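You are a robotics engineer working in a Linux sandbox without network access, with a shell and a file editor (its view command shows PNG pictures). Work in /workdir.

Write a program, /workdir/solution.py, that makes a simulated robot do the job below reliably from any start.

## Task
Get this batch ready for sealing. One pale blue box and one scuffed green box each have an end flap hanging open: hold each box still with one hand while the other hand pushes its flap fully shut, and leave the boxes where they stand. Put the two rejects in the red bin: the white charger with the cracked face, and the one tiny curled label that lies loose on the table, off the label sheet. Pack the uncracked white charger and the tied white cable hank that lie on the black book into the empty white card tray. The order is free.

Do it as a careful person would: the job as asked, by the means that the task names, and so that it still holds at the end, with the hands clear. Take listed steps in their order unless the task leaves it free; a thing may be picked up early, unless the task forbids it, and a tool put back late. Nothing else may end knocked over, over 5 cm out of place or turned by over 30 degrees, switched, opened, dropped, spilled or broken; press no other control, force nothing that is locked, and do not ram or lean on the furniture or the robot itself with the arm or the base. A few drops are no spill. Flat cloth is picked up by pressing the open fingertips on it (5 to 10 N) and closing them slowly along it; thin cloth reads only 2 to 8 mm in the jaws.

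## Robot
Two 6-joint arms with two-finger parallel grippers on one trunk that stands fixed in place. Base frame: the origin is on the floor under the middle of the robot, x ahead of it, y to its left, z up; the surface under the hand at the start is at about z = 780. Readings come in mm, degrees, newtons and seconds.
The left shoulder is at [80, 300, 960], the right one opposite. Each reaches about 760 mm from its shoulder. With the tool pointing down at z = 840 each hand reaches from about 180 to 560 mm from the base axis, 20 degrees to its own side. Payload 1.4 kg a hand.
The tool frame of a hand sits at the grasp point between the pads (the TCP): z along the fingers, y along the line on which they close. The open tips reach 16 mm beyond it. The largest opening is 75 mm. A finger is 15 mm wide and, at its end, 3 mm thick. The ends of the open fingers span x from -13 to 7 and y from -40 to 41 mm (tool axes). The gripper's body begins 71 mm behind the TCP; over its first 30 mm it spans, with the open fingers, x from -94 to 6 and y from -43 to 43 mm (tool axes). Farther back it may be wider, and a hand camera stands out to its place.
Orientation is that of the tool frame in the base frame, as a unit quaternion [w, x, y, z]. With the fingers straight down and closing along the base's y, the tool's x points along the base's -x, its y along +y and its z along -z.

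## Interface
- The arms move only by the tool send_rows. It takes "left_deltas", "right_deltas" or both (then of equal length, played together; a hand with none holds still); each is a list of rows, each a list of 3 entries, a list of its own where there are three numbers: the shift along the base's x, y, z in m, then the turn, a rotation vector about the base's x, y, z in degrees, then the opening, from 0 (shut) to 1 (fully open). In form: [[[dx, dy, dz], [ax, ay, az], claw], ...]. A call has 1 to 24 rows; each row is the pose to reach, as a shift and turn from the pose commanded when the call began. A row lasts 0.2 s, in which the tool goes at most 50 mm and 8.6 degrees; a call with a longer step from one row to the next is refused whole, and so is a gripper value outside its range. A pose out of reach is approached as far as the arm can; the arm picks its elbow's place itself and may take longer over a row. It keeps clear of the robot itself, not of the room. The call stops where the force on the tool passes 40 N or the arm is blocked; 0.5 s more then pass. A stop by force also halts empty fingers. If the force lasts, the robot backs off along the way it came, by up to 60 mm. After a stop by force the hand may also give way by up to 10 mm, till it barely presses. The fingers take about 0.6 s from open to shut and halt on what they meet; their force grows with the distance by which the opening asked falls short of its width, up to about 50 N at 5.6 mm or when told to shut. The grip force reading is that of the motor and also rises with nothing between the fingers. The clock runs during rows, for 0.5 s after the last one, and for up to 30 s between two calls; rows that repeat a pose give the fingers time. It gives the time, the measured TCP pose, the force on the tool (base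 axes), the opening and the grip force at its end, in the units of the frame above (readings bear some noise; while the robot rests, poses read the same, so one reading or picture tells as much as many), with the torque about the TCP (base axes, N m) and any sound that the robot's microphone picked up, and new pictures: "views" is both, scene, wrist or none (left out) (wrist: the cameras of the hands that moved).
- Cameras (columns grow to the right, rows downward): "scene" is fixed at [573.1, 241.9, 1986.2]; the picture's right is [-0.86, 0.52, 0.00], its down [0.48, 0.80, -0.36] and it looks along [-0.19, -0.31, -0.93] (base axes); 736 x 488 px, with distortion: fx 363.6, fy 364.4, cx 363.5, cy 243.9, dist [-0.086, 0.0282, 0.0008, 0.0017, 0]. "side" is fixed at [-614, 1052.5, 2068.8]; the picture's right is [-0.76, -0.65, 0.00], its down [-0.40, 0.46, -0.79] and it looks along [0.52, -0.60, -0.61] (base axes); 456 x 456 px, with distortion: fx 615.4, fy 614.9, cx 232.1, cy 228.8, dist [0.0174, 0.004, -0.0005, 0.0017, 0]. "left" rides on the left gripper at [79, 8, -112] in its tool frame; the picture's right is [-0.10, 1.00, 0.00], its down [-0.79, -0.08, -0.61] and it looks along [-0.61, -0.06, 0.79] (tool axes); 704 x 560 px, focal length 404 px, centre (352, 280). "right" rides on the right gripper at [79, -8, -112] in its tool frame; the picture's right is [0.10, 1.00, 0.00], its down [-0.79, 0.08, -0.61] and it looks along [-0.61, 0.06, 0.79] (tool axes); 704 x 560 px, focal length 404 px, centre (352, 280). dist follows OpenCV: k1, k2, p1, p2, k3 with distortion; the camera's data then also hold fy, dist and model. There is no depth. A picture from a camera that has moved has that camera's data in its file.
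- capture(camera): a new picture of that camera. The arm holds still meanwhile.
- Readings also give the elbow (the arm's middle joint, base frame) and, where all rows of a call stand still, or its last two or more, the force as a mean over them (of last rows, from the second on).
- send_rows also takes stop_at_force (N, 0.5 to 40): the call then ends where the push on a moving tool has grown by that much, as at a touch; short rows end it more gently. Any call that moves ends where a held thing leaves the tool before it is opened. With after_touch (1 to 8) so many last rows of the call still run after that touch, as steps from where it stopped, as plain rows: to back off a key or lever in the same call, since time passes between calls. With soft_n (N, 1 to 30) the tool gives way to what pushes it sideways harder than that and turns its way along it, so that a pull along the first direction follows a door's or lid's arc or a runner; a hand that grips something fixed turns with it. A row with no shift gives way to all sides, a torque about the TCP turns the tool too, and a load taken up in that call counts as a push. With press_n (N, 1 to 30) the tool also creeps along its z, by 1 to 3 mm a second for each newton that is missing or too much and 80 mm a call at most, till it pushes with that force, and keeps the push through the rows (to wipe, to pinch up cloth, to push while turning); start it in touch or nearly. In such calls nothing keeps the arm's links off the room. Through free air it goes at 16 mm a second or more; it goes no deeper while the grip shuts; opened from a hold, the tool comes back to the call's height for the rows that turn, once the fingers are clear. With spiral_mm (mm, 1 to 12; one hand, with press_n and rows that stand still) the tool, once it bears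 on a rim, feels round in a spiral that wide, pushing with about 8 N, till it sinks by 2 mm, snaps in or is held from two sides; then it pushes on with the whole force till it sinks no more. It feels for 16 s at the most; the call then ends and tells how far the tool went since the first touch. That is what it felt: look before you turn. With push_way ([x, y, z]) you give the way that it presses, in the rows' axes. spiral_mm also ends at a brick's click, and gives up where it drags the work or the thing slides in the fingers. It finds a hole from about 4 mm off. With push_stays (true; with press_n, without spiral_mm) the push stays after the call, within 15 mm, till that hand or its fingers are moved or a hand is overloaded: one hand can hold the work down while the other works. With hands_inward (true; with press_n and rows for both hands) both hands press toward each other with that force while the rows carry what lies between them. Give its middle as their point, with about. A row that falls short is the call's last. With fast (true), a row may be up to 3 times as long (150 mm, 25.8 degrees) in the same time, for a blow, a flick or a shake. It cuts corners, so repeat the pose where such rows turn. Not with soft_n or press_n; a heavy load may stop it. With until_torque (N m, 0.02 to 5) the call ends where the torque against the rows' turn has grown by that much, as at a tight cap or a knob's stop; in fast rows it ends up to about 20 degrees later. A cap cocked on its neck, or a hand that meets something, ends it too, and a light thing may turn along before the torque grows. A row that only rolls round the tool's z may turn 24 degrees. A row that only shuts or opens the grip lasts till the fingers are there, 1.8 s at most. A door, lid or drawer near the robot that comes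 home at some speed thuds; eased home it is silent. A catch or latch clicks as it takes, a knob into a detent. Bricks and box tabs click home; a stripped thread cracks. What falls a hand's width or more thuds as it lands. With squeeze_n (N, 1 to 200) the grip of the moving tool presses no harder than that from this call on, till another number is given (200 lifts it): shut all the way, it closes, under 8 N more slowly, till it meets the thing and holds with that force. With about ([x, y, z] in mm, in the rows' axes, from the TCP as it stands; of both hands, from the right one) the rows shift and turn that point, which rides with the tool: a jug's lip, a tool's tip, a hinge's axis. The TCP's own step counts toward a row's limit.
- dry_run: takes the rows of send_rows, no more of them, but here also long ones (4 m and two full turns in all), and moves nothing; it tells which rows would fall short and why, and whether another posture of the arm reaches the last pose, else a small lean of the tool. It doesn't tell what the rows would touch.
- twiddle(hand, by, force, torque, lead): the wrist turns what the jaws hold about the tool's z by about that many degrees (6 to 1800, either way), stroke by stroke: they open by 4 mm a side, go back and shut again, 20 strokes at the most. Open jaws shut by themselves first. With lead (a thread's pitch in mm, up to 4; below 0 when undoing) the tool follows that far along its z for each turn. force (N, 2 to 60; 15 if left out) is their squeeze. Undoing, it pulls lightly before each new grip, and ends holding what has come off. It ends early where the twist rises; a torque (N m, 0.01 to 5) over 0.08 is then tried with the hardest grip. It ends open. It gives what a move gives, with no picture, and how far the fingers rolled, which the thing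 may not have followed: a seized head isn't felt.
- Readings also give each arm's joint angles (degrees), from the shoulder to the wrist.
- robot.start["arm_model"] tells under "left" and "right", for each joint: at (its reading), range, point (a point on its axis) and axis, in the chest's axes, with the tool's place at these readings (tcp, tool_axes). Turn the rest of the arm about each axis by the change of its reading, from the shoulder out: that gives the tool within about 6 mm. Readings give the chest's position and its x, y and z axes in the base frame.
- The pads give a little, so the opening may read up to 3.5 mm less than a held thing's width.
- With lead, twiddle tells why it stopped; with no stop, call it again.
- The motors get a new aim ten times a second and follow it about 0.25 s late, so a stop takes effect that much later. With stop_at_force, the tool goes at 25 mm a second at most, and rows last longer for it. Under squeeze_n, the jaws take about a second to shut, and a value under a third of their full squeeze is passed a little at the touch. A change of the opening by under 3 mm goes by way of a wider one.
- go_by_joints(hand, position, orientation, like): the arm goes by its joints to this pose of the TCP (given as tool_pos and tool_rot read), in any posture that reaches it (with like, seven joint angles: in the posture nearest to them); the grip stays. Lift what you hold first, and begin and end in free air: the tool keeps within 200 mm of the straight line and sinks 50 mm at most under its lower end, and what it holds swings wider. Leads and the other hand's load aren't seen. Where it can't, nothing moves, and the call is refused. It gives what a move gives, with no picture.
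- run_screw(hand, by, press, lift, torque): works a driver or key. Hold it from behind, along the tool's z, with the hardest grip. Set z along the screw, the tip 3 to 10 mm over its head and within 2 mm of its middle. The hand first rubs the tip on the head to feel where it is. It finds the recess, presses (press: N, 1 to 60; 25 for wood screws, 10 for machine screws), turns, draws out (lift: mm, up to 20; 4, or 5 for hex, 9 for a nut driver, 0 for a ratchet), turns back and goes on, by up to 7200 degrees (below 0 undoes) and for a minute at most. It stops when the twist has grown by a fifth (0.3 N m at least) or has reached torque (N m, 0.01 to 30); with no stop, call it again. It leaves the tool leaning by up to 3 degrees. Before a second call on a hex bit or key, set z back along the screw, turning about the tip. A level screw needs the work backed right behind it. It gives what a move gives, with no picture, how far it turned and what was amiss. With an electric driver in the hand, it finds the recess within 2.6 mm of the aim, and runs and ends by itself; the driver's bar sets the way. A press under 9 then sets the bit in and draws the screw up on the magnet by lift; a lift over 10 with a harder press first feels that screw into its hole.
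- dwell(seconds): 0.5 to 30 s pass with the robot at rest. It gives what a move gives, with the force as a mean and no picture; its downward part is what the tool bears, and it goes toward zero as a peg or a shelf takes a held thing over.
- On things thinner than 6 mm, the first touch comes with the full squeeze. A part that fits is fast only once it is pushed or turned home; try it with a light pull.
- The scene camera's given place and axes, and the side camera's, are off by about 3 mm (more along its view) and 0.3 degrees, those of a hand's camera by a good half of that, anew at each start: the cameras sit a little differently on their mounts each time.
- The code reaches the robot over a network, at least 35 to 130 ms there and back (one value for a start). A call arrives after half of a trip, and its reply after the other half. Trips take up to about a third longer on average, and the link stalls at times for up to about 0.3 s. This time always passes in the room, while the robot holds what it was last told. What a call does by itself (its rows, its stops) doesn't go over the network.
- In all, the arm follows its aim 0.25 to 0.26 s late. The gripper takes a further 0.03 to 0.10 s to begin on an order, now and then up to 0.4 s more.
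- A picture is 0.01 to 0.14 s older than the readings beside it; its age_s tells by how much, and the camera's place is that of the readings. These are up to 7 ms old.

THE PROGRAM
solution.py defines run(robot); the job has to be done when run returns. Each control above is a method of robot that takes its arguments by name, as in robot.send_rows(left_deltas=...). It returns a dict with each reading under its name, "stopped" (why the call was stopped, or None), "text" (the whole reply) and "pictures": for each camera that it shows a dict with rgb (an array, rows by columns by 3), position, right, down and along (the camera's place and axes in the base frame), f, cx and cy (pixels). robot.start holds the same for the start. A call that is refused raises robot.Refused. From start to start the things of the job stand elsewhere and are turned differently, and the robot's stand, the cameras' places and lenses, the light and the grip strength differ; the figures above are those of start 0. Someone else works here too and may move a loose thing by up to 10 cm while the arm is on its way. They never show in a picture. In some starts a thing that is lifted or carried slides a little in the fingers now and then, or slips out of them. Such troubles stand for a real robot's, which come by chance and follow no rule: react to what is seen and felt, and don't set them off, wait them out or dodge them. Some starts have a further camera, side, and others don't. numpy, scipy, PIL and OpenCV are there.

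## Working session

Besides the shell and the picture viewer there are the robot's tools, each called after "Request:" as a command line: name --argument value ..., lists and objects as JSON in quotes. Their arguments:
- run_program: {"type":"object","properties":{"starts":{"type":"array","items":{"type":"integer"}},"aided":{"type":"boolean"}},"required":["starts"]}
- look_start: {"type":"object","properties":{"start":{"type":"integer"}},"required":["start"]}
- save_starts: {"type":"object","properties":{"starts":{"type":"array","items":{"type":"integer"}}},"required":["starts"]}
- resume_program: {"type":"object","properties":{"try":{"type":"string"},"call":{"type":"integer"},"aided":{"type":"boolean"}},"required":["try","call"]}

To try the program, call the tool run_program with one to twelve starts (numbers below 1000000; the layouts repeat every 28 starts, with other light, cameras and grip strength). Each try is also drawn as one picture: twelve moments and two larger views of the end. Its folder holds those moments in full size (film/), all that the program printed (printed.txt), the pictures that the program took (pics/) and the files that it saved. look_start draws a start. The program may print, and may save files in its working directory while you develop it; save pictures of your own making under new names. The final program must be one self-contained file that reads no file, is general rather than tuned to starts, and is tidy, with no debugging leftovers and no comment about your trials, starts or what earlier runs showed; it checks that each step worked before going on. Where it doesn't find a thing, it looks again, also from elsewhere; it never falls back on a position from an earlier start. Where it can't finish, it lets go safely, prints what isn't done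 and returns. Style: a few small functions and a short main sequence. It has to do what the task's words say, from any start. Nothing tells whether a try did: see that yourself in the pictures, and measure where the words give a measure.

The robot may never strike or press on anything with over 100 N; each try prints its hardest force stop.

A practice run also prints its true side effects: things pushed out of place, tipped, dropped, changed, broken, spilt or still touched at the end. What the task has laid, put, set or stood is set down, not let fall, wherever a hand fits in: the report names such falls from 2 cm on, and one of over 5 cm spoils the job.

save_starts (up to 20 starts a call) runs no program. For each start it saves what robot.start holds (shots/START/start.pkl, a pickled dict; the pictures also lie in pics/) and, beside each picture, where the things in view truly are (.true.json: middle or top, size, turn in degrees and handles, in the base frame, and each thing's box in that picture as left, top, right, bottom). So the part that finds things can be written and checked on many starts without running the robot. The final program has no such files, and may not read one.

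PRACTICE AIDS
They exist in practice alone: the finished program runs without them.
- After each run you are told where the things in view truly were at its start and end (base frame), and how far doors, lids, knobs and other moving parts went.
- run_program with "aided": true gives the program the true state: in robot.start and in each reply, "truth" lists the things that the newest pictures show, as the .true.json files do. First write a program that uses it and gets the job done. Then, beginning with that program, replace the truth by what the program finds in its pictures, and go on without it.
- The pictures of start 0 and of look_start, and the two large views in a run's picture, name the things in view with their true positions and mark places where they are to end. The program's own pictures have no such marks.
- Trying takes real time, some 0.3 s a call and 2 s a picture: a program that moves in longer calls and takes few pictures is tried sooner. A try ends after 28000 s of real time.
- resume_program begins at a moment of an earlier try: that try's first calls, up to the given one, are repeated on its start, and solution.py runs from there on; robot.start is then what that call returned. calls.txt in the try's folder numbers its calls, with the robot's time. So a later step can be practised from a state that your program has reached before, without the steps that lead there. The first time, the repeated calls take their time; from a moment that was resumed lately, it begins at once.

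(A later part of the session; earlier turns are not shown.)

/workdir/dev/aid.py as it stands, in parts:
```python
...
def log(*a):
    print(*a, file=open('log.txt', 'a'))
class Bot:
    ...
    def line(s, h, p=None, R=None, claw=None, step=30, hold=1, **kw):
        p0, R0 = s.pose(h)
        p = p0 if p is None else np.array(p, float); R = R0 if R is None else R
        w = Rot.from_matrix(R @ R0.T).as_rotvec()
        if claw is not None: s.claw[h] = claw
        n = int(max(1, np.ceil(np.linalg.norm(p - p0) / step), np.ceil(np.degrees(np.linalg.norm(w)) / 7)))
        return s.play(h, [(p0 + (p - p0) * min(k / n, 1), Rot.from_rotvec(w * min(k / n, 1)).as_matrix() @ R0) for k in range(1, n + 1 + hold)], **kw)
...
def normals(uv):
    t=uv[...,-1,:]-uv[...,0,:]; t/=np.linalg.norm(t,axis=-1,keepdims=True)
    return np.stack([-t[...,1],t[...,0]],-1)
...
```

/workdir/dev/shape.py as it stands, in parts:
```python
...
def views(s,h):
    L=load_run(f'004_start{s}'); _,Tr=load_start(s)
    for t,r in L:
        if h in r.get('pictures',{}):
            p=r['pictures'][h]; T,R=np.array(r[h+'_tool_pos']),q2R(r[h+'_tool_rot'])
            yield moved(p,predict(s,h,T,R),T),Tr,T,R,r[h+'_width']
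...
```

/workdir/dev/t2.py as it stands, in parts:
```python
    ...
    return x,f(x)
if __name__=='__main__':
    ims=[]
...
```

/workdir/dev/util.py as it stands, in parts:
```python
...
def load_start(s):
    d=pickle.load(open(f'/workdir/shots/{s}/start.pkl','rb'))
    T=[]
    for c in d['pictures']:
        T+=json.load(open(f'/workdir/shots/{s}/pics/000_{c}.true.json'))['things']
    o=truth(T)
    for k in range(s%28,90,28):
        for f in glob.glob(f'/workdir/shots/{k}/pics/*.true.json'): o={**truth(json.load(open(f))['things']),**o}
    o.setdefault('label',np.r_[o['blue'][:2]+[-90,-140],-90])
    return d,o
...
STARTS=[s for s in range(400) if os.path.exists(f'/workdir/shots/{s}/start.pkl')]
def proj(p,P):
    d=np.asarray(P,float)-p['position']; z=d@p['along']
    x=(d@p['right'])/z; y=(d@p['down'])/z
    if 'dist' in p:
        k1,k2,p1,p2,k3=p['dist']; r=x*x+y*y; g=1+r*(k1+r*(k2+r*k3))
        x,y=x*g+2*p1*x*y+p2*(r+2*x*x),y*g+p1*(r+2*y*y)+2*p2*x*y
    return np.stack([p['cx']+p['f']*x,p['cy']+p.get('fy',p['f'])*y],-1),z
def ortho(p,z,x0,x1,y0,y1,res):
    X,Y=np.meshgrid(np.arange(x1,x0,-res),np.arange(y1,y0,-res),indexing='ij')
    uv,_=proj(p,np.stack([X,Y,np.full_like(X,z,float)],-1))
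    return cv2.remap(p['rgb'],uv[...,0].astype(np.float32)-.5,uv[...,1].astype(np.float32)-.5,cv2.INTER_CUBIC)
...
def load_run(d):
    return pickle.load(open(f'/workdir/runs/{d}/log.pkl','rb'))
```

View /workdir/m.png

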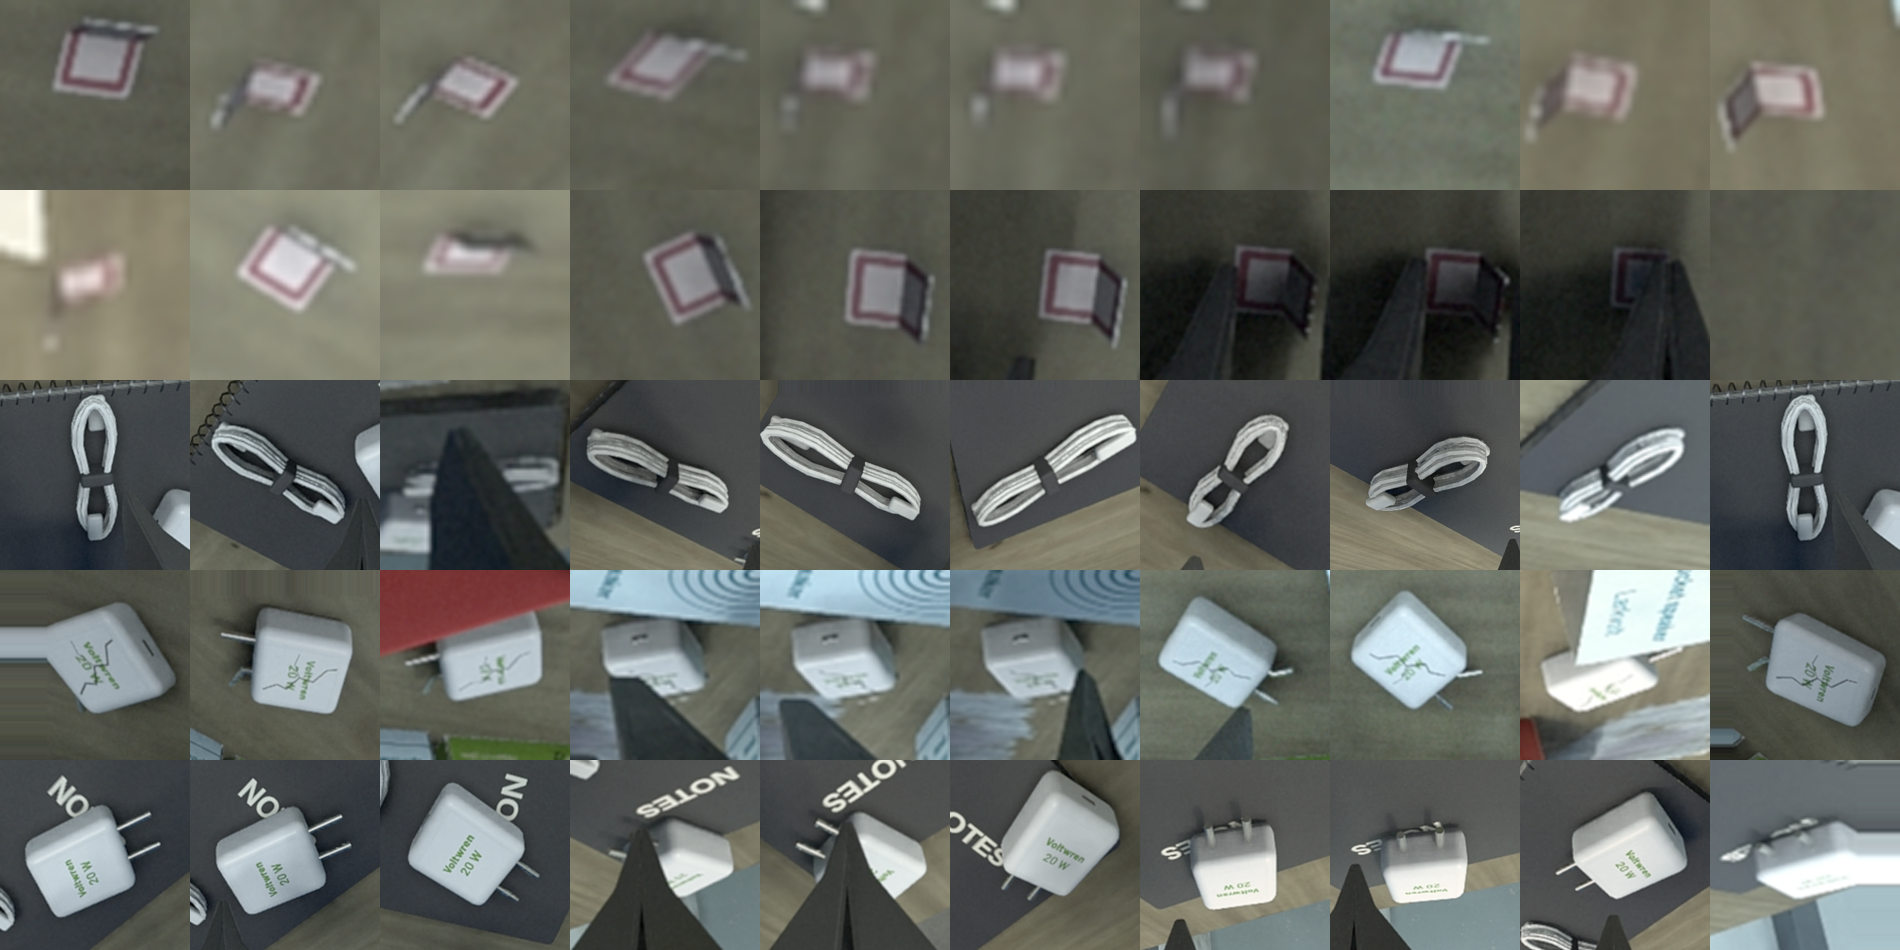

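```bash
mkdir -p /workdir/src; cd /workdir/src; cat > a_geo.py <<'E'
"""Shuts two box flaps, bins two rejects and packs a tray.

Lengths are in mm and angles in degrees. A pose is a pair (position, rotation matrix); a
thing's place is (x, y, yaw). Things are found by matching block models to the pictures, and
the same matches correct the arms' readings, so all plans are made in true poses.
"""
import itertools
from collections import namedtuple

import cv2
import numpy as np
from scipy.ndimage import gaussian_filter
from scipy.spatial import cKDTree
from scipy.spatial.transform import Rotation

TABLE = 780.
UP = np.array([0., 0., 1.])
SIDE = {'left': 1, 'right': -1}


class Trouble(Exception):
    """A step did not work; its job may be tried again."""


# ---------------------------------------------------------------- geometry

def rot(axes, *angles):
    """Rotation matrices for turns about successive, moving axes."""
    angles = np.stack(np.broadcast_arrays(*angles), -1).astype(float)
    matrices = Rotation.from_euler(axes.upper(), angles.reshape(-1, len(axes)), degrees=True)
    return matrices.as_matrix().reshape(angles.shape[:-1] + (3, 3))


def turn(vector):
    return Rotation.from_rotvec(vector, degrees=True).as_matrix()


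def turn_between(a, b):
    return Rotation.from_matrix(b @ a.T).as_rotvec(degrees=True)


def apply(matrices, vectors):
    return (matrices @ np.asarray(vectors, float)[..., None])[..., 0]


def wrap(angle, period=360):
    return (angle + period / 2) % period - period / 2


def norm(vectors):
    return np.linalg.norm(vectors, axis=-1)


def grid(*axes):
    return np.stack(np.meshgrid(*axes, indexing='ij'), -1).reshape(-1, len(axes)).astype(float)


def span(limit, step):
    count = int(limit / step + 1e-6)
    return np.arange(-count, count + 1) * float(step)


def azimuth(vector):
    return np.degrees(np.arctan2(vector[..., 1], vector[..., 0]))


# ---------------------------------------------------------------- the things, as blocks

# A colour weighs (brightness, blueness, redness) so that the thing stands out by about 1.
WHITE, BLACK, PINK = (.9, 1.5, 0), (-1.2, 2.2, 0), (-.7, 0, 2.5)
BLUE, GREEN, RED = (.25, 1.25, -1.9), (.2, -1.3, -1.5), (0, 0, 1.3)

Block = namedtuple('Block', 'centre half axes colour')
Flap = namedtuple('Flap', 'hinge length sense colour')


def block(x, y, z, colour=None, hinge=(0, 0, 0), angle=0):
    """A block over the given ranges (one number: from -n to n), turned about a hinge along x."""
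    low, high = np.array([(-r, r) if np.isscalar(r) else r for r in (x, y, z)], float).T
    axes = rot('x', angle)
    return Block(hinge + axes @ ((low + high) / 2), (high - low) / 2, axes, colour)


def label_half(sense, angle):
    def piece(x, y, colour):
        return block(x, sorted(sense * np.array(y)), 0, colour, (0, 0, 0), angle)
    return [piece(6, (0, 9), WHITE), piece(5, (7, 8), PINK),
            piece((-5, -4), (0, 8), PINK), piece((4, 5), (0, 8), PINK)]


CHARGER = [block(22.3, 25.3, (.7, 25.3), WHITE), block((-10.5, -8.5), (-44, -28), (12, 14), WHITE),
           block((8.5, 10.5), (-44, -28), (12, 14), WHITE)]
SHAPES = {
    'blue box': [block(41.5, 66.5, (0, 61), BLUE)],
    'green box': [block(58.5, 75.5, (0, 37), GREEN)],
    'book': [block(77.5, 105, (0, 13), BLACK)],
    'tray': [block(54.5, 61, (0, 27), WHITE)],
    'bin': [block(73, (-65, 116), (0, 125), RED), block(73, (-116, -65), (0, 65), RED)],
    'charger': CHARGER,
    'cracked charger': CHARGER,
    'hank': [block(10.5, (-42, -6), (1, 15), WHITE), block(10.5, (6, 42), (1, 15), WHITE)],
    'label': label_half(1, 0) + label_half(-1, -64),
}
FLAPS = {'blue box': Flap((0, -66.5, 0), 61, 1, WHITE),
         'green box': Flap((0, -75.5, 35), 35, -1, GREEN)}
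HANGING = 50.


def shape(name, flap_angle=HANGING):
    if name not in FLAPS:
        return SHAPES[name]
    hinge, length, sense, colour = FLAPS[name]
    flap = block(SHAPES[name][0].half[0], .3, sorted((0, sense * length)), colour, hinge,
                 sense * flap_angle)
    return SHAPES[name] + [flap]


def size(name):
    """Half width, half length and height of a thing."""
    reach = np.max([abs(b.centre) + abs(b.axes) @ b.half for b in SHAPES[name]], 0)
    return reach


def placed(blocks, place, base=TABLE):
    axes = rot('z', place[2])
    return [b._replace(centre=axes @ b.centre + (*place[:2], base), axes=axes @ b.axes) for b in blocks]


def distance(points, b):
    """Signed distance of points from a block."""
    over = abs((points - b.centre) @ b.axes) - b.half
    return norm(np.maximum(over, 0)) + np.minimum(over.max(-1), 0)


def edges(b, spacing):
    """Short pieces of a block's edges: middle, half of the piece, and the two faces' normals."""
    pieces = []
    for k, s, t in itertools.product(range(3), (-1, 1), (-1, 1)):
        along, one, two = np.roll(np.eye(3), -k, 0) * [[1], [s], [t]]
        count = int(np.ceil(2 * b.half[k] / spacing)) if b.half[k] > 2 else 0
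        for i in range(count):
            middle = (one + two + along * ((2 * i + 1) / count - 1)) * b.half
            pieces.append((middle, along * b.half / count, one, two))
    return np.array(pieces).transpose(1, 0, 2)


E
cat > b_vis.py <<'E'
# ---------------------------------------------------------------- pictures

class Picture:
    """A picture as (brightness, blueness, redness) with its camera's pose and lens."""

    def __init__(self, data):
        self.position = np.array(data['position'], float)
        self.axes = np.array([data[k] for k in ('right', 'down', 'along')], float).T
        self.focal = np.array([data['f'], data.get('fy', data['f'])])
        self.centre = np.array([data['cx'], data['cy']])
        self.dist = data.get('dist', np.zeros(5))
        red, green, blue = np.log(data['rgb'].astype(np.float32) + 10).transpose(2, 0, 1)
        tones = np.dstack([(red + green + blue) / 3, blue - (red + green) / 2, red - green])
        self.tones = cv2.GaussianBlur(tones, (0, 0), .6)

    def project(self, points):
        seen = (points - self.position) @ self.axes
        depth = np.maximum(seen[..., 2], 1e-3)
        x, y = np.clip(seen[..., 0] / depth, -2, 2), np.clip(seen[..., 1] / depth, -2, 2)
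        k1, k2, p1, p2, k3 = self.dist
        r = x * x + y * y
        gain = 1 + r * (k1 + r * (k2 + r * k3)) + 2 * (p1 * y + p2 * x)
        return self.centre + self.focal * np.stack([x * gain + p2 * r, y * gain + p1 * r], -1)

    def sample(self, pixels):
        """Tones at these pixels; nan where the picture shows nothing."""
        flat = pixels.reshape(-1, 2).astype(np.float32) - .5
        sheet = np.resize(flat, (len(flat) // 2048 + 1, 2048, 2))
        tones = cv2.remap(self.tones, sheet, None, cv2.INTER_LINEAR, borderValue=(np.nan,) * 3)
        return tones.reshape(-1, 3)[:len(flat)].reshape(pixels.shape[:-1] + (3,))

    def at(self, points):
        return self.sample(self.project(points))

    def blank(self, points, margin):
        """Blanks out the part of the picture that these points cover."""
        hull = cv2.convexHull(self.project(points).astype(np.int32))
        mask = cv2.fillConvexPoly(np.zeros(self.tones.shape[:2], np.uint8), hull, 1)
        self.tones[cv2.polylines(mask, [hull], True, 1, 2 * margin) > 0] = np.nan

    def pixel_size(self, point):
        return norm(point - self.position) / self.focal[0]


def probes(blocks, gap):
    """Pairs of points just inside and outside the blocks' edges, with normals and colour."""
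    found = []
    for b in blocks:
        middle, piece, one, two = edges(b, np.sqrt(blocks[0].half[:2].max()) * 2)
        level = abs(piece @ b.axes.T)[:, 2] < .99 * norm(piece)
        middle, one, two = middle[level], one[level], two[level]
        inner = middle - (one + two) * np.minimum(gap, b.half)
        outer = middle + (one + two) * gap
        found.append([inner @ b.axes.T + b.centre, outer @ b.axes.T + b.centre, one @ b.axes.T,
                      two @ b.axes.T, np.tile(b.colour, (len(middle), 1))])
    return np.concatenate(found, 1)


def likeness(picture, pairs, places, base):
    """How well, up to 1, the outline of a thing shows at each of these places."""
    inner, outer, one, two, colour = pairs
    axes = rot('z', places[:, 2])
    origin = np.c_[places[:, :2], np.broadcast_to(base, len(places))][:, None]
    sight = (picture.position - origin) @ axes - (inner + outer) / 2
    outline = ((sight * one).sum(-1) > 0) != ((sight * two).sum(-1) > 0)
    tones = picture.at(np.r_[inner, outer] @ axes.transpose(0, 2, 1) + origin)
    contrast = ((tones[:, :len(inner)] - tones[:, len(inner):]) * colour).sum(-1)
    return (np.nan_to_num(np.tanh(2 * contrast), nan=.15) * outline).sum(1) / outline.sum(1)


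def climb(score, seeds, steps, rounds=3):
    """Moves each seed to its best neighbour a few times; gives seeds and scores, best first."""
    moves = grid(*[(0, -1, 1)] * len(steps)) * steps
    for _ in range(rounds):
        tried = seeds[:, None] + moves
        scores = score(tried.reshape(-1, len(steps))).reshape(len(seeds), -1)
        seeds = tried[np.arange(len(seeds)), scores.argmax(1)]
    order = np.argsort(-scores.max(1))
    return seeds[order], scores.max(1)[order]


def spots(picture, name, area, base, step):
    """The likeliest middles of a thing in an area (x0, x1, y0, y1): where its colour stands out."""
    xs, ys = np.arange(area[0], area[1] + 1, step), np.arange(area[2], area[3] + 1, step)
    points = grid(xs, ys, [0])
    points[:, 2] = base(points) + size(name)[2] / 2
    tone = (picture.at(points) @ SHAPES[name][0].colour).reshape(len(xs), len(ys))
    shown = np.isfinite(tone)

    def blurred(width):
        weight = gaussian_filter(shown.astype(float), width / step)
        return gaussian_filter(np.nan_to_num(tone), width / step) / np.maximum(weight, .05)

    width = np.sqrt(size(name)[:2].prod())
    return points[np.argsort((blurred(1.5 * width) - blurred(.5 * width)).ravel())[:500], :2]


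def locate(picture, name, area, base, flap_angle=HANGING, allowed=None):
    """The best place for a thing in an area, and its likeness there."""
    blocks, radius = shape(name, flap_angle), norm(size(name)[:2])
    finest = picture.pixel_size(np.array([np.mean(area[:2]), np.mean(area[2:]), TABLE]))
    gap = max(np.sqrt(size(name)[:2].min()) * .9, finest)

    def score(places):
        return likeness(picture, pairs, places, base(places))

    middles = spots(picture, name, area, base, gap)
    if allowed is not None:
        middles = middles[allowed(middles)]
    yaws = np.arange(-180, 180, np.degrees(1.5 * gap / radius))
    places = np.c_[np.repeat(middles, len(yaws), 0), np.tile(yaws, len(middles))]
    if not len(places):
        return np.zeros(3), 0
    pairs = probes(blocks, gap)
    scores = np.concatenate([score(part) for part in np.array_split(places, len(places) // 2000 + 1)])
    seeds = places[np.argsort(-scores)[:300]]
    for count, part in ((100, .6), (30, .35), (8, .2), (1, .1)):
        pairs = probes(blocks, max(gap * part, finest * .8))
        seeds, scores = climb(score, seeds, np.array([1, 1, np.degrees(1 / radius)]) * gap * part * .7)
        distinct = np.sort(np.unique((seeds / (gap, gap, 30)).round(), axis=0, return_index=True)[1])
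        seeds, scores = seeds[distinct[:count]], scores[distinct[:count]]
    return seeds[0], scores[0]


E
cat > /workdir/dev/mk.sh <<'E'
cd /workdir/src; cat [a-z]_*.py > /workdir/dev/sol.py
E
sh /workdir/dev/mk.sh; cd /workdir/dev; cat > tv.py <<'E'
from util import load_start, load_run, STARTS
from sol import *
import time,sys
np.set_printoptions(precision=1,suppress=True,linewidth=200)
NM={'blue box':'blue','green box':'green','book':'book','tray':'tray','bin':'bin','charger':'charger','cracked charger':'reject','hank':'hank','label':'label'}
def true_place(name,Tr):
    t=Tr[NM[name]].copy()
    off={'charger':9,'cracked charger':9,'label':-4.5}.get(name,0)
    t[:2]+=(rot('z',t[2])@[0,off,0])[:2]; return t
def draw(im,pic,blocks,col,k=1):
    for b in blocks:
        m,p,o,t=edges(b,1000)
        for a,c in zip(m-p,m+p):
            u=pic.project(np.array([a,c])@b.axes.T+b.centre)*k
            cv2.line(im,tuple((u[0]*8).astype(int)),tuple((u[1]*8).astype(int)),col,1,cv2.LINE_AA,3)
if __name__=='__main__':
  ims=[]
  for s in (0,21,25):
    L=load_run(f'004_start{s}'); _,Tr=load_start(s)
    d=[r['pictures']['scene'] for t,r in L if 'scene' in r.get('pictures',{})][1]
    pic=Picture(d); im=cv2.resize(d['rgb'][...,::-1],None,fx=3,fy=3,interpolation=cv2.INTER_CUBIC)
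    for name in SHAPES:
        t0=time.time(); area=(180,850,-750,650); z=TABLE
        if name in('charger','hank'): area=(Tr['book'][0]-110,Tr['book'][0]+110,Tr['book'][1]-130,Tr['book'][1]+130); z=793
        pl,sc=locate(pic,name,area,lambda p:z)
        e=pl-true_place(name,Tr); e[2]=wrap(e[2])
        print(s,name,e,'%.2f %.1fs'%(sc,time.time()-t0)); draw(im,pic,placed(shape(name),pl,z),(0,255,255),3)
    c=pic.project(np.array([500,-100,800.]))*3
    ims.append(cv2.getRectSubPix(im,(660,1000),tuple(map(float,c))) )
  cv2.imwrite('/workdir/m.png',np.hstack(ims))
E
python3 tv.py
```

```text
0 blue box [ 0.8 -3.7 -1.3] 0.53 1.7s
0 green box [-1.8 -0.3  1.4] 0.42 1.7s
0 book [-235.  -246.4   -3.1] 0.38 1.0s
0 tray [  -5.6   -3.3 -179.6] 0.74 0.8s
0 bin [-0.4 -6.7 -2. ] 0.50 1.8s
0 charger [-4.8 -2.5 -0.4] 0.71 0.7s
0 cracked charger [-50.  698.  124.4] 0.71 0.8s
0 hank [  37.8   24.4 -115.1] 0.33 0.9s
0 label [  -7.   227.7 -155.2] 0.20 1.1s
21 blue box [ 7.9 -5.  -0.7] 0.53 1.6s
21 green box [ 377.2 -275.5  -87.4] 0.44 1.4s
21 book [ 9.4 -7.8  0.3] 0.57 1.3s
21 tray [   5.    -4.3 -179.4] 0.81 0.8s
21 bin [ 6.  -6.1 -2. ] 0.51 2.2s
21 charger [ 5.1 -4.2  0.1] 0.80 0.7s
21 cracked charger [  -4.2  696.5 -120.8] 0.80 0.8s
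21 hank [   5.    -5.7 -179.6] 0.76 0.8s
21 label [   5.   231.8 -157.6] 0.20 0.9s
25 blue box [12.  -7.8 -1. ] 0.41 1.3s
25 green box [ 8.5 -5.7  3.2] 0.39 1.5s
25 book [-303.6 -343.9   87.6] 0.50 1.3s
25 tray [ 7.1 -3.9  0.7] 0.80 0.8s
25 bin [ 6.8 -7.7  0.1] 0.40 1.8s
25 charger [ 9.  -3.3 -1.2] 0.63 0.7s
25 cracked charger [ 8.2 -6.5  0. ] 0.71 0.8s
25 hank [ 43.1 -19.7 -85.9] 0.42 1.0s
25 label [  0.  233.1 159. ] 0.21 1.1s
```

View /workdir/m.png

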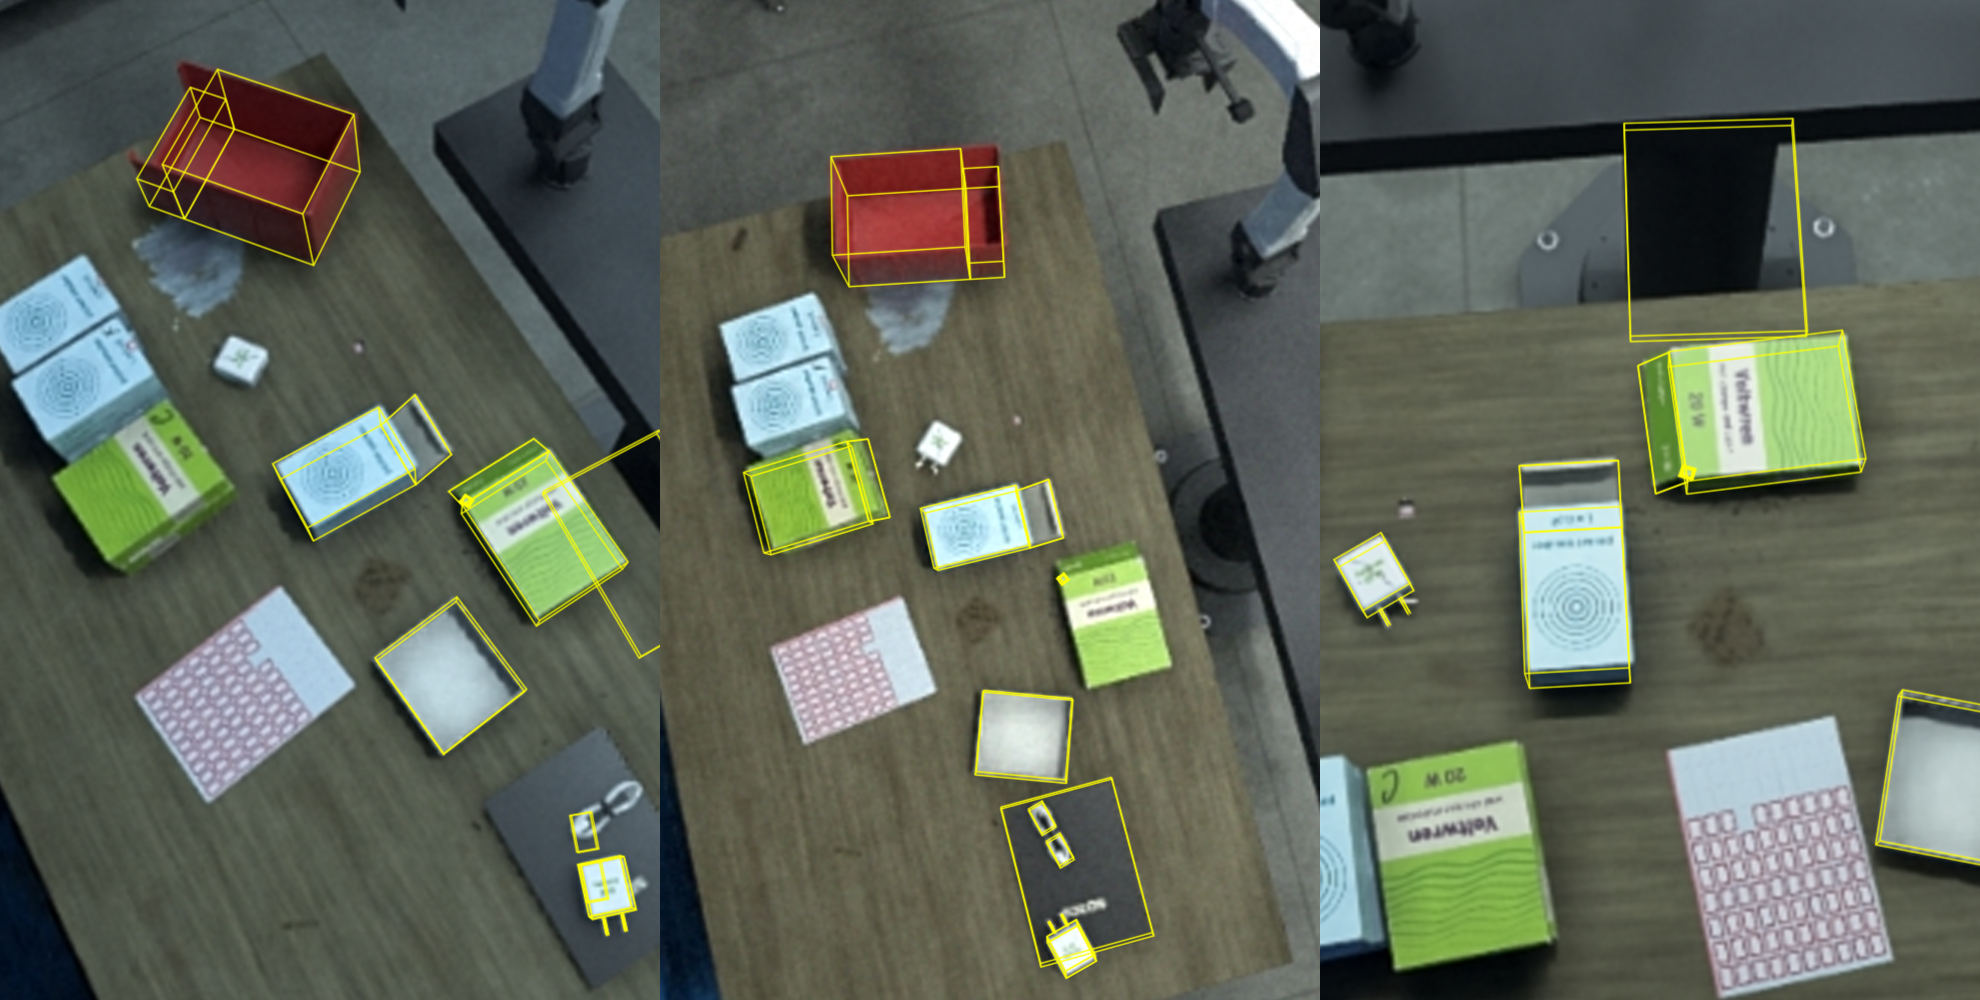

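```bash
cd /workdir/dev; cat > t5.py <<'E'
from tv import *
np.set_printoptions(precision=2)
R={k:[] for k in('table','book','blue','green','gflap','bflap','tray','bin','rej','floor','beam')}
for s in STARTS:
    d,Tr=load_start(s); pic=Picture(d['pictures']['scene'])
    g=grid(np.arange(250,800,10),np.arange(-500,500,10),[780]); t=np.nanmedian(pic.at(g),0); R['table'].append(t)
    def reg(k,name,x,y,z):
        if name not in Tr: return
        P=grid(np.linspace(*x,9),np.linspace(*y,9),[z])@rot('z',Tr[name][2]).T+[*Tr[name][:2],780]
        v=pic.at(P)-t; R[k].append(np.nanmedian(v,0))
    reg('book','book',(-65,65),(-95,95),13); reg('blue','blue',(-30,30),(-55,55),61); reg('green','green',(-45,45),(-5,60),37)
    reg('gflap','green',(-45,45),(-90,-86),23); reg('bflap','blue',(-30,30),(-100,-80),25); reg('tray','tray',(-30,30),(-30,30),2); reg('bin','bin',(-50,50),(-90,90),80); reg('rej','reject',(-12,12),(-5,22),26)
    R['beam'].append(np.nanmedian(pic.at(grid(np.arange(0,100,10),np.arange(-200,200,20),[890])),0)-t)
    R['floor'].append(np.nanmedian(pic.at(grid(np.arange(-600,-300,30),np.arange(-600,600,40),[0])),0)-t)
for k,v in R.items(): print(k,*[np.nanpercentile(v,p,axis=0) for p in(3,25,50,75,97)])
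# table and beam outline
from util import ortho
ims=[]
for s,z in((1,780),(3,780),(6,780),(1,893),(3,893),(6,893)):
    d,Tr=load_start(s); o=ortho(d['pictures']['scene'],z,-200,1200,-900,900,3)[...,::-1].copy()
    for x in range(-200,1200,100): cv2.line(o,(0,(1200-x)//3),(20 if x else 600,(1200-x)//3),(0,255,255),1)
    for y in range(-900,900,100): cv2.line(o,((900-y)//3,440),((900-y)//3,466),(0,255,255),1)
    ims.append(o)
cv2.imwrite('/workdir/m.png',np.vstack([np.hstack(ims[:3]),np.hstack(ims[3:])]))
E
python3 t5.py 2>&1 | grep -v -i warn
```

```text
table [ 4.41 -0.25 -0.09] [ 4.48 -0.2  -0.05] [ 4.53 -0.16 -0.03] [ 4.58 -0.13 -0.01] [ 4.68 -0.07  0.04]
book [-0.57  0.21 -0.08] [-0.45  0.22 -0.06] [-0.37  0.23 -0.06] [-0.25  0.25 -0.05] [-0.14  0.26 -0.04]
blue [ 0.72  0.24 -0.22] [ 0.79  0.32 -0.21] [ 0.82  0.35 -0.2 ] [ 0.85  0.36 -0.18] [ 0.87  0.38 -0.15]
green [ 0.4  -0.56 -0.26] [ 0.5  -0.4  -0.24] [ 0.56 -0.31 -0.22] [ 0.6  -0.26 -0.21] [ 0.65 -0.22 -0.19]
gflap [-0.04 -0.56 -0.33] [ 0.04 -0.51 -0.31] [ 0.07 -0.46 -0.29] [ 0.13 -0.42 -0.28] [ 0.21 -0.33 -0.22]
bflap [ 0.14  0.13 -0.05] [ 0.31  0.14 -0.04] [ 0.34  0.14 -0.04] [ 0.38  0.15 -0.03] [ 0.43  0.16 -0.03]
tray [ 0.6   0.16 -0.05] [ 0.85  0.18 -0.04] [ 0.87  0.19 -0.04] [ 0.88  0.19 -0.03] [ 0.9   0.21 -0.02]
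bin [-0.48 -0.31 -0.04] [-0.28 -0.24  0.69] [-0.22 -0.2   0.79] [-0.13 -0.14  0.86] [0.17 0.22 1.  ]
rej [-0.31  0.19 -0.12] [ 0.46  0.21 -0.08] [ 0.72  0.22 -0.07] [ 0.79  0.25 -0.06] [ 0.84  0.29 -0.05]
floor [-0.09  0.17 -0.06] [-0.03  0.19 -0.06] [ 0.06  0.23 -0.06] [ 0.23  0.24 -0.05] [ 0.29  0.24 -0.05]
beam [-0.1   0.22 -0.06] [-0.06  0.23 -0.06] [-0.03  0.24 -0.06] [ 0.03  0.25 -0.06] [ 0.07  0.25 -0.05]
```

View /workdir/m.png

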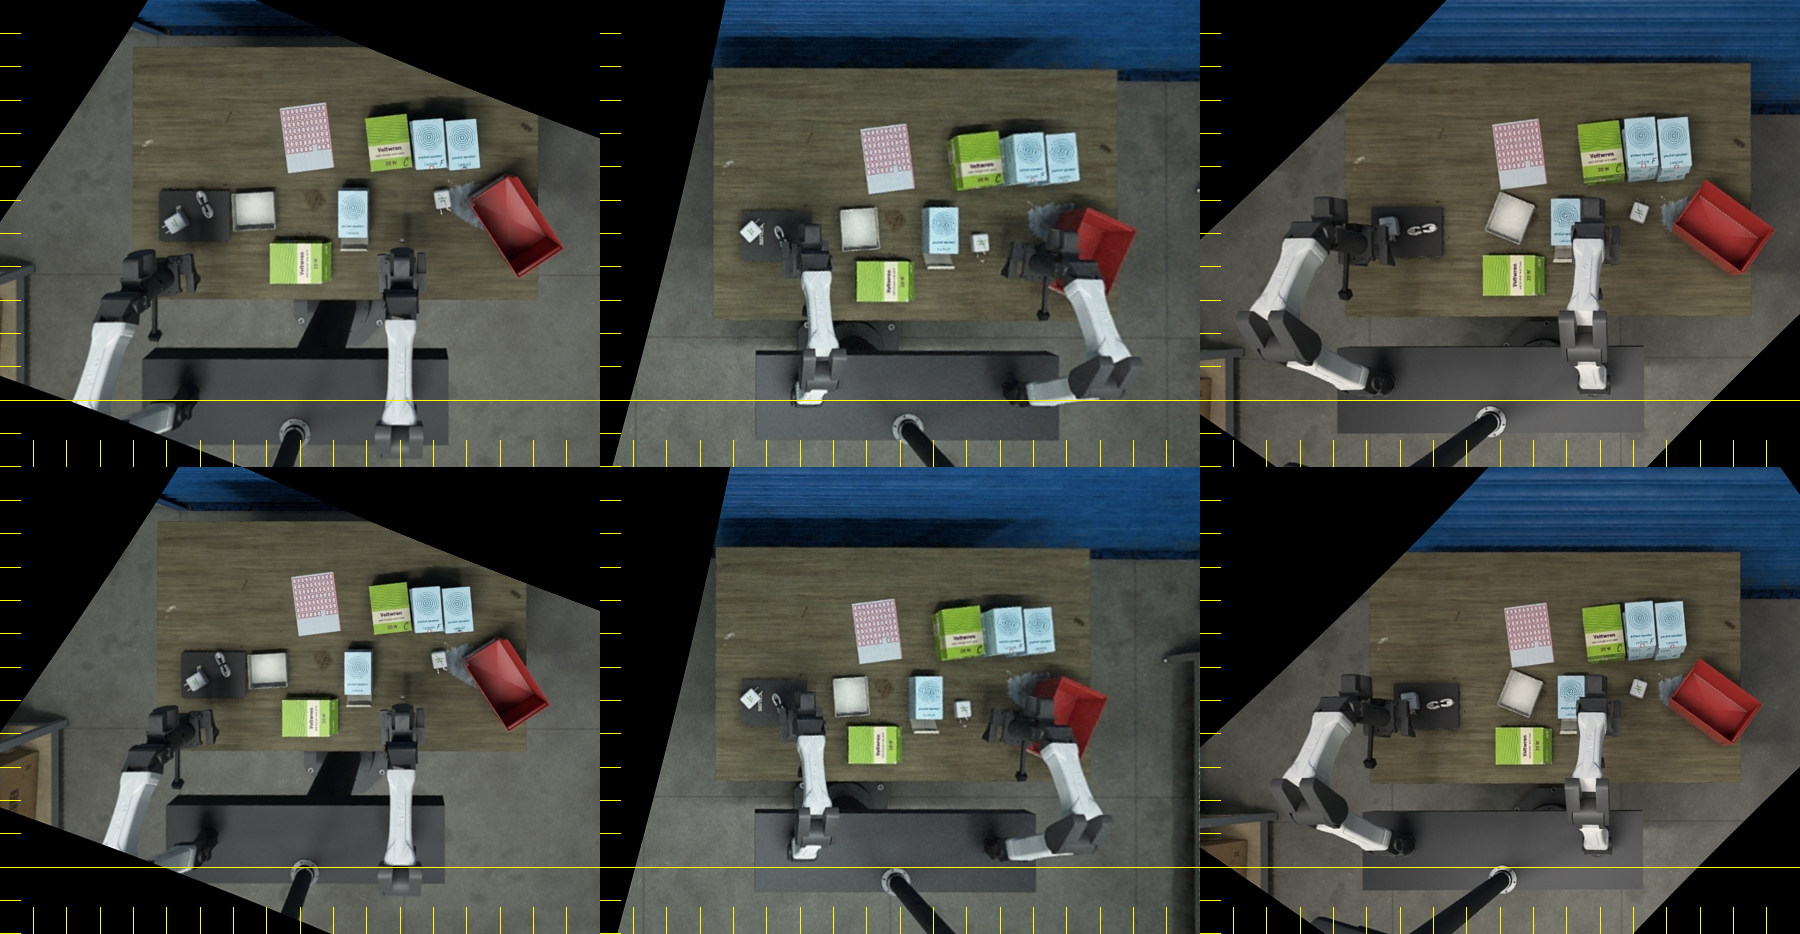

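```bash
cd /workdir/src; python3 - <<'E'
import re
a=open('a_geo.py').read()
i=a.index('# A colour weighs'); j=a.index("Block = namedtuple")
a=a[:i]+'''# Tones are (brightness, blueness, redness). A colour gives weights under which it stands out
# by about 1, its tone beside the table's, and how far that tone may stray.
WHITE = (.9, 1.5, 0), (.6, .21, -.05), (1.1, .2, .2)
BLACK = (-.5, 3.2, 0), (-.5, .23, -.06), (.7, .2, .2)
BLUE = (.25, 1.25, -1.9), (.6, .35, -.2), (1.5, .25, .15)
GREEN = (.2, -1.3, -1.5), (.3, -.42, -.26), (1.5, .35, .2)
RED = (0, 0, 1.3), (-.3, -.2, .8), (1.5, .5, .5)
PINK = (-.7, 0, 2.5), (0, .1, .25), (1.5, .4, .4)

'''+a[j:]
a=a.replace("""'bin': [block(73, (-65, 116), (0, 125), RED), block(73, (-116, -65), (0, 65), RED)],""","""'bin': [block(73, 115, (0, 125), RED)],""")
a=a.replace("""    if name not in FLAPS:
        return SHAPES[name]""","""    if name not in FLAPS or flap_angle < 1:
        return SHAPES[name]""")
a=a.replace("""    reach = np.max([abs(b.centre) + abs(b.axes) @ b.half for b in SHAPES[name]], 0)
    return reach""","""    return np.max([abs(b.centre) + abs(b.axes) @ b.half for b in SHAPES[name]], 0)""")
open('a_geo.py','w').write(a)
b=open('b_vis.py').read()
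b=b.replace("""        self.tones = cv2.GaussianBlur(tones, (0, 0), .6)
""","""        self.tones = cv2.GaussianBlur(tones, (0, 0), .6)

    def balance(self):
        \"\"\"Takes the table's tone as zero.\"\"\"
        table = self.at(grid(np.arange(300, 900, 8), span(550, 8), [TABLE]))
        table = table[np.isfinite(table[:, 0])]
        if len(table) > 20:
            self.tones -= np.median(table[table[:, 1] < np.percentile(table[:, 1], 60)], 0)
        return self
""")
i=b.index('def probes'); j=b.index('def climb')
b=b[:i]+'''def match(tones, colour):
    return np.exp(-(((tones - colour[..., 1, :]) / colour[..., 2, :]) ** 2).sum(-1))


def probes(blocks, gap):
    """Pairs of points just inside and outside the blocks' free edges, with normals and colour."""
    found = []
    for b in blocks:
        middle, piece, one, two = edges(b, np.sqrt(blocks[0].half[:2].max()) * 2)
        keep = abs(piece @ b.axes[2]) < .99 * norm(piece)
        for other in blocks:
            if not np.allclose(other.axes, b.axes):
                keep &= distance(middle @ b.axes.T + b.centre, other) > other.half[0] / 20
        inner = middle - (one + two) * np.minimum(gap, b.half)
        outer = middle + (one + two) * gap
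        turned = np.stack([inner, outer, one, two], 1) @ b.axes.T + np.outer((1, 1, 0, 0), b.centre)
        found.append(np.concatenate([turned, np.tile(b.colour, (len(middle), 1, 1))], 1)[keep])
    return np.concatenate(found)


def likeness(picture, pairs, places, base):
    """How well, up to 1, the outline of a thing shows at each of these places."""
    (inner, outer, one, two), colour = pairs[:, :4].transpose(1, 0, 2), pairs[:, 4:]
    axes = rot('z', places[:, 2])
    origin = np.c_[places[:, :2], np.broadcast_to(base, len(places))][:, None]
    sight = (picture.position - origin) @ axes - (inner + outer) / 2
    outline = ((sight * one).sum(-1) > 0) != ((sight * two).sum(-1) > 0)
    inside, outside = (picture.at(p @ axes.transpose(0, 2, 1) + origin) for p in (inner, outer))
    shows = np.tanh(2.5 * ((inside - outside) * colour[:, 0]).sum(-1)) * (.4 + .6 * match(inside, colour))
    return (np.nan_to_num(shows, nan=.15) * outline).sum(1) / outline.sum(1)


'''+b[j:]
b=b.replace("SHAPES[name][0].colour).reshape","SHAPES[name][0].colour[0]).reshape")
b=b.replace("""    width = np.sqrt(size(name)[:2].prod())
    return points[np.argsort((blurred(1.5 * width) - blurred(.5 * width)).ravel())[:500], :2]""","""    width = np.sqrt(size(name)[:2].prod())
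    return points[np.argsort((blurred(1.5 * width) - blurred(.5 * width)).ravel()), :2]""")
b=b.replace("""    if allowed is not None:
        middles = middles[allowed(middles)]
""","""    middles = middles[allowed(middles)][:600]
""").replace("allowed=None","allowed=anywhere")
b=b.replace("def locate(","def anywhere(points):\n    return np.ones(len(points), bool)\n\n\ndef locate(")
b=b.replace("tone = (picture.at(points) @ SHAPES[name][0].colour[0]).reshape(len(xs), len(ys))","""colour, tones = np.array(SHAPES[name][0].colour), picture.at(points)
    tone = (tones @ colour[0] * match(tones, colour)).reshape(len(xs), len(ys))""")
b=b.replace("finest * .8","finest")
b+='''def specks(picture, area):
    """Small pale spots on bare table, the clearest first."""
    points = grid(np.arange(area[0], area[1], 2), np.arange(area[2], area[3], 2), [TABLE + 2])
    pale = np.nan_to_num(picture.at(points) @ (1, 1, 1))
    points, pale = points[pale > .1], pale[pale > .1]
    for offset in apply(rot('z', np.arange(0, 360, 30)), (16, 0, 0)):
        around = np.nan_to_num(picture.at(points + offset), nan=1)
        keep = (pale - around @ (1, 1, 1) > .15) & (norm(around[:, 1:]) < .13)
        points, pale = points[keep], pale[keep]
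    found = []
    for point in points[np.argsort(-pale), :2]:
        if all(norm(point - other) > 20 for other in found):
            found.append(point)
    return found


def stacks(picture, known):
    """Blocks round the sealed boxes: where columns of box colour stand outside the known blocks."""
    found, xs, ys = [], np.arange(250, 1000, 5), span(700, 5)
    floor = grid(xs, ys, [TABLE])
    free = np.min([distance(floor + 5 * UP, b) for b in known], 0) > 25
    for colour, height in ((BLUE, 122), (GREEN, 74)):
        column = np.min([match(picture.at(floor + z * UP), np.array(colour))
                         for z in np.linspace(10, height, 4)], 0)
        mask = ((column > .3) & free).reshape(len(xs), len(ys)).astype(np.uint8)
        mask = cv2.morphologyEx(mask, cv2.MORPH_OPEN, np.ones((3, 3)))
        mask = cv2.morphologyEx(mask, cv2.MORPH_CLOSE, np.ones((15, 15)))
        for contour in cv2.findContours(mask, cv2.RETR_EXTERNAL, cv2.CHAIN_APPROX_SIMPLE)[0]:
            middle, sides, yaw = cv2.minAreaRect(np.float32(contour[:, 0, ::-1] * 5 + (xs[0], ys[0])))
            if min(sides) > 40:
                found += placed([block(sides[0] / 2 + 8, sides[1] / 2 + 8, (0, height))], (*middle, yaw))
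    return found


'''
open('b_vis.py','w').write(b)
E
sh /workdir/dev/mk.sh; cd /workdir/dev; python3 - <<'E'
s=open('tv.py').read()
s=s[:s.index("if __name__")]+'''def reach(p): return np.maximum(norm(p-(60,300)),norm(p-(60,-300)))<735
def scene_test(d,Tr,tag):
    pic=Picture(d).balance(); im=cv2.resize(d['rgb'][...,::-1],None,fx=3,fy=3,interpolation=cv2.INTER_CUBIC); out=[]; known=[]
    for name in ('blue box','green box','book','tray','bin','cracked charger'):
        area=(220,760,-720,620); z=TABLE
        al=reach if name in FLAPS else (lambda p:np.min([distance(np.c_[p,p[:,0]*0+785],b) for b in known],0)>10)
        pl,sc=locate(pic,name,area,lambda p:z,allowed=al); known+=placed(shape(name),pl,z)
        if name=='green box': known+=stacks(pic,known)
        e=pl-true_place(name,Tr) if NM[name] in Tr else pl*np.nan; e[2]=wrap(e[2],180 if name in('book','tray','bin') else 360)
        out.append('%s %s%.0f/%.0f %.2f'%(name[:3],'!' if norm(e[:2])>20 or abs(e[2])>8 else '',norm(e[:2]),e[2],sc))
    draw(im,pic,known,(0,255,255),3)
    sp=specks(pic,area); print(tag,' | '.join(out),'specks',[int(norm(p-Tr['label'][:2])) for p in sp])
    c=pic.project(np.array([500,-100,800.]))*3
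    return cv2.getRectSubPix(im,(660,1000),tuple(map(float,c)))
if __name__=='__main__':
  ims=[]
  for s in (0,21,25):
    L=load_run(f'004_start{s}'); _,Tr=load_start(s)
    ims.append(scene_test([r['pictures']['scene'] for t,r in L if 'scene' in r.get('pictures',{})][1],Tr,s))
  cv2.imwrite('/workdir/m.png',np.hstack(ims))
  for s in STARTS[:27]:
    d,Tr=load_start(s); scene_test(d['pictures']['scene'],Tr,s)
'''
open('tv.py','w').write(s)
E
time python3 tv.py
```

```text
0 blu 3/-0 0.67 | gre 3/1 0.55 | boo 5/0 0.62 | tra 7/1 0.82 | bin 6/-0 0.57 | cra 6/3 0.71 specks [2, 223]
21 blu 9/-0 0.74 | gre 9/-0 0.58 | boo 11/-0 0.63 | tra 8/2 0.87 | bin 7/-1 0.76 | cra 7/4 0.84 specks [5, 812]
25 blu 14/-0 0.48 | gre !30/177 0.43 | boo 13/-0 0.63 | tra 7/1 0.85 | bin !35/-1 0.54 | cra 10/0 0.77 specks [11, 238]
0 blu 4/-1 0.67 | gre 3/1 0.55 | boo !783/3 0.36 | tra 7/0 0.81 | bin 7/3 0.29 | cra 5/2 0.63 specks [2]
1 blu 4/0 0.67 | gre !26/177 0.48 | boo 9/-0 0.69 | tra 3/-0 0.83 | bin 7/-0 0.72 | cra !239/172 0.47 specks [4, 230, 146]
2 blu 5/-2 0.77 | gre 5/0 0.62 | boo 6/0 0.54 | tra 2/-0 0.90 | bin 5/-0 0.56 | cra !376/-150 0.44 specks [819, 2]
3 blu 8/-1 0.78 | gre 8/0 0.59 | boo !810/-85 0.36 | tra 12/1 0.89 | bin !37/-0 0.27 | cra 11/-3 0.78 specks [814, 12, 213]
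4 blu 5/1 0.67 | gre !23/177 0.46 | boo 8/0 0.68 | tra 1/0 0.78 | bin 7/0 0.64 | cra 2/2 0.76 specks [230, 8]
5 blu 9/-0 0.61 | gre 6/0 0.53 | boo 7/-1 0.53 | tra 4/1 0.88 | bin !25/-0 0.52 | cra 4/2 0.73 specks [6, 231]
6 blu 8/2 0.62 | gre !17/-179 0.65 | boo 8/1 0.68 | tra 8/1 0.91 | bin 6/-0 0.82 | cra 6/2 0.74 specks [825, 224]
7 blu 7/-1 0.62 | gre 4/1 0.55 | boo 7/2 0.49 | tra 3/0 0.87 | bin 7/-0 0.69 | cra !229/91 0.39 specks [230]
8 blu 7/1 0.52 | gre !29/178 0.46 | boo 6/1 0.64 | tra 3/0 0.80 | bin 13/1 0.61 | cra 9/-1 0.79 specks [7, 235]
9 blu 2/-1 0.70 | gre 4/1 0.58 | boo 2/-0 0.58 | tra 5/0 0.86 | bin 5/-1 0.39 | cra 6/-1 0.73 specks [220, 4]
10 blu !49/178 0.53 | gre !15/180 0.53 | boo 8/-1 0.65 | tra 9/1 0.88 | bin 6/-1 0.54 | cra 10/-0 0.80 specks [10, 217]
11 blu 6/-1 0.76 | gre 4/-0 0.62 | boo !399/-90 0.31 | tra 4/1 0.87 | bin !91/1 0.51 | cra !4/-88 0.58 specks [819, 4, 822]
12 blu 4/-1 0.82 | gre 7/0 0.70 | boo !730/89 0.31 | tra 3/0 0.96 | bin 6/-0 0.44 | cra 6/-2 0.82 specks [8, 819]
13 blu 2/-1 0.71 | gre !24/180 0.51 | boo 5/1 0.62 | tra 1/-0 0.90 | bin !22/-1 0.53 | cra 3/2 0.84 specks [0, 821]
14 blu 8/-1 0.73 | gre 8/1 0.55 | boo 11/1 0.57 | tra 5/0 0.85 | bin 6/-1 0.66 | cra 5/-1 0.78 specks [6, 231]
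15 blu 1/-0 0.67 | gre 3/0 0.53 | boo 2/-0 0.63 | tra 4/-0 0.86 | bin 5/-0 0.60 | cra 3/3 0.79 specks [2, 226]
16 blu 2/-1 0.75 | gre 6/-0 0.58 | boo 5/-1 0.63 | tra 3/-0 0.87 | bin 3/0 0.44 | cra 4/1 0.78 specks [4, 223]
18 blu 5/2 0.50 | gre !17/-180 0.61 | boo 5/0 0.58 | tra 7/-0 0.84 | bin 6/1 0.78 | cra !985/57 0.45 specks [4, 822]
19 blu 10/1 0.66 | gre !32/176 0.48 | boo 11/1 0.72 | tra 7/1 0.87 | bin 14/-0 0.60 | cra !198/-13 0.48 specks [235, 8, 812]
20 blu 7/-1 0.79 | gre 5/-0 0.61 | boo !883/-86 0.25 | tra 3/1 0.93 | bin 9/-0 0.34 | cra !754/-32 0.56 specks [817, 2]
21 blu 9/0 0.74 | gre 9/0 0.60 | boo 11/-0 0.46 | tra !217/-63 0.51 | bin 8/-1 0.68 | cra 7/3 0.84 specks [814, 5]
22 blu 5/2 0.46 | gre !20/179 0.60 | boo 7/0 0.67 | tra 6/-1 0.91 | bin 3/-0 0.87 | cra 5/-1 0.79 specks [821]
23 blu 6/-0 0.82 | gre !29/-177 0.62 | boo 4/-1 0.60 | tra 6/-0 0.95 | bin !56/0 0.59 | cra !288/78 0.46 specks [7, 810, 224]
24 blu 10/-0 0.66 | gre 10/1 0.55 | boo 9/-1 0.54 | tra 13/2 0.83 | bin 14/1 0.54 | cra 13/0 0.73 specks [10, 811]
25 blu 14/-1 0.55 | gre !30/177 0.43 | boo 14/1 0.66 | tra 8/1 0.85 | bin !36/-1 0.52 | cra 11/0 0.68 specks [11, 238]
26 blu 4/-0 0.74 | gre 6/-1 0.56 | boo !475/0 0.51 | tra 2/-0 0.89 | bin !26/1 0.53 | cra !674/-44 0.84 specks [2]
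27 blu 3/-0 0.49 | gre !21/178 0.49 | boo 4/0 0.68 | tra 5/0 0.90 | bin 2/-0 0.68 | cra 3/-1 0.85 specks [2, 223, 824]
real	4m23.214s
user	4m9.462s
sys	0m17.195s
```

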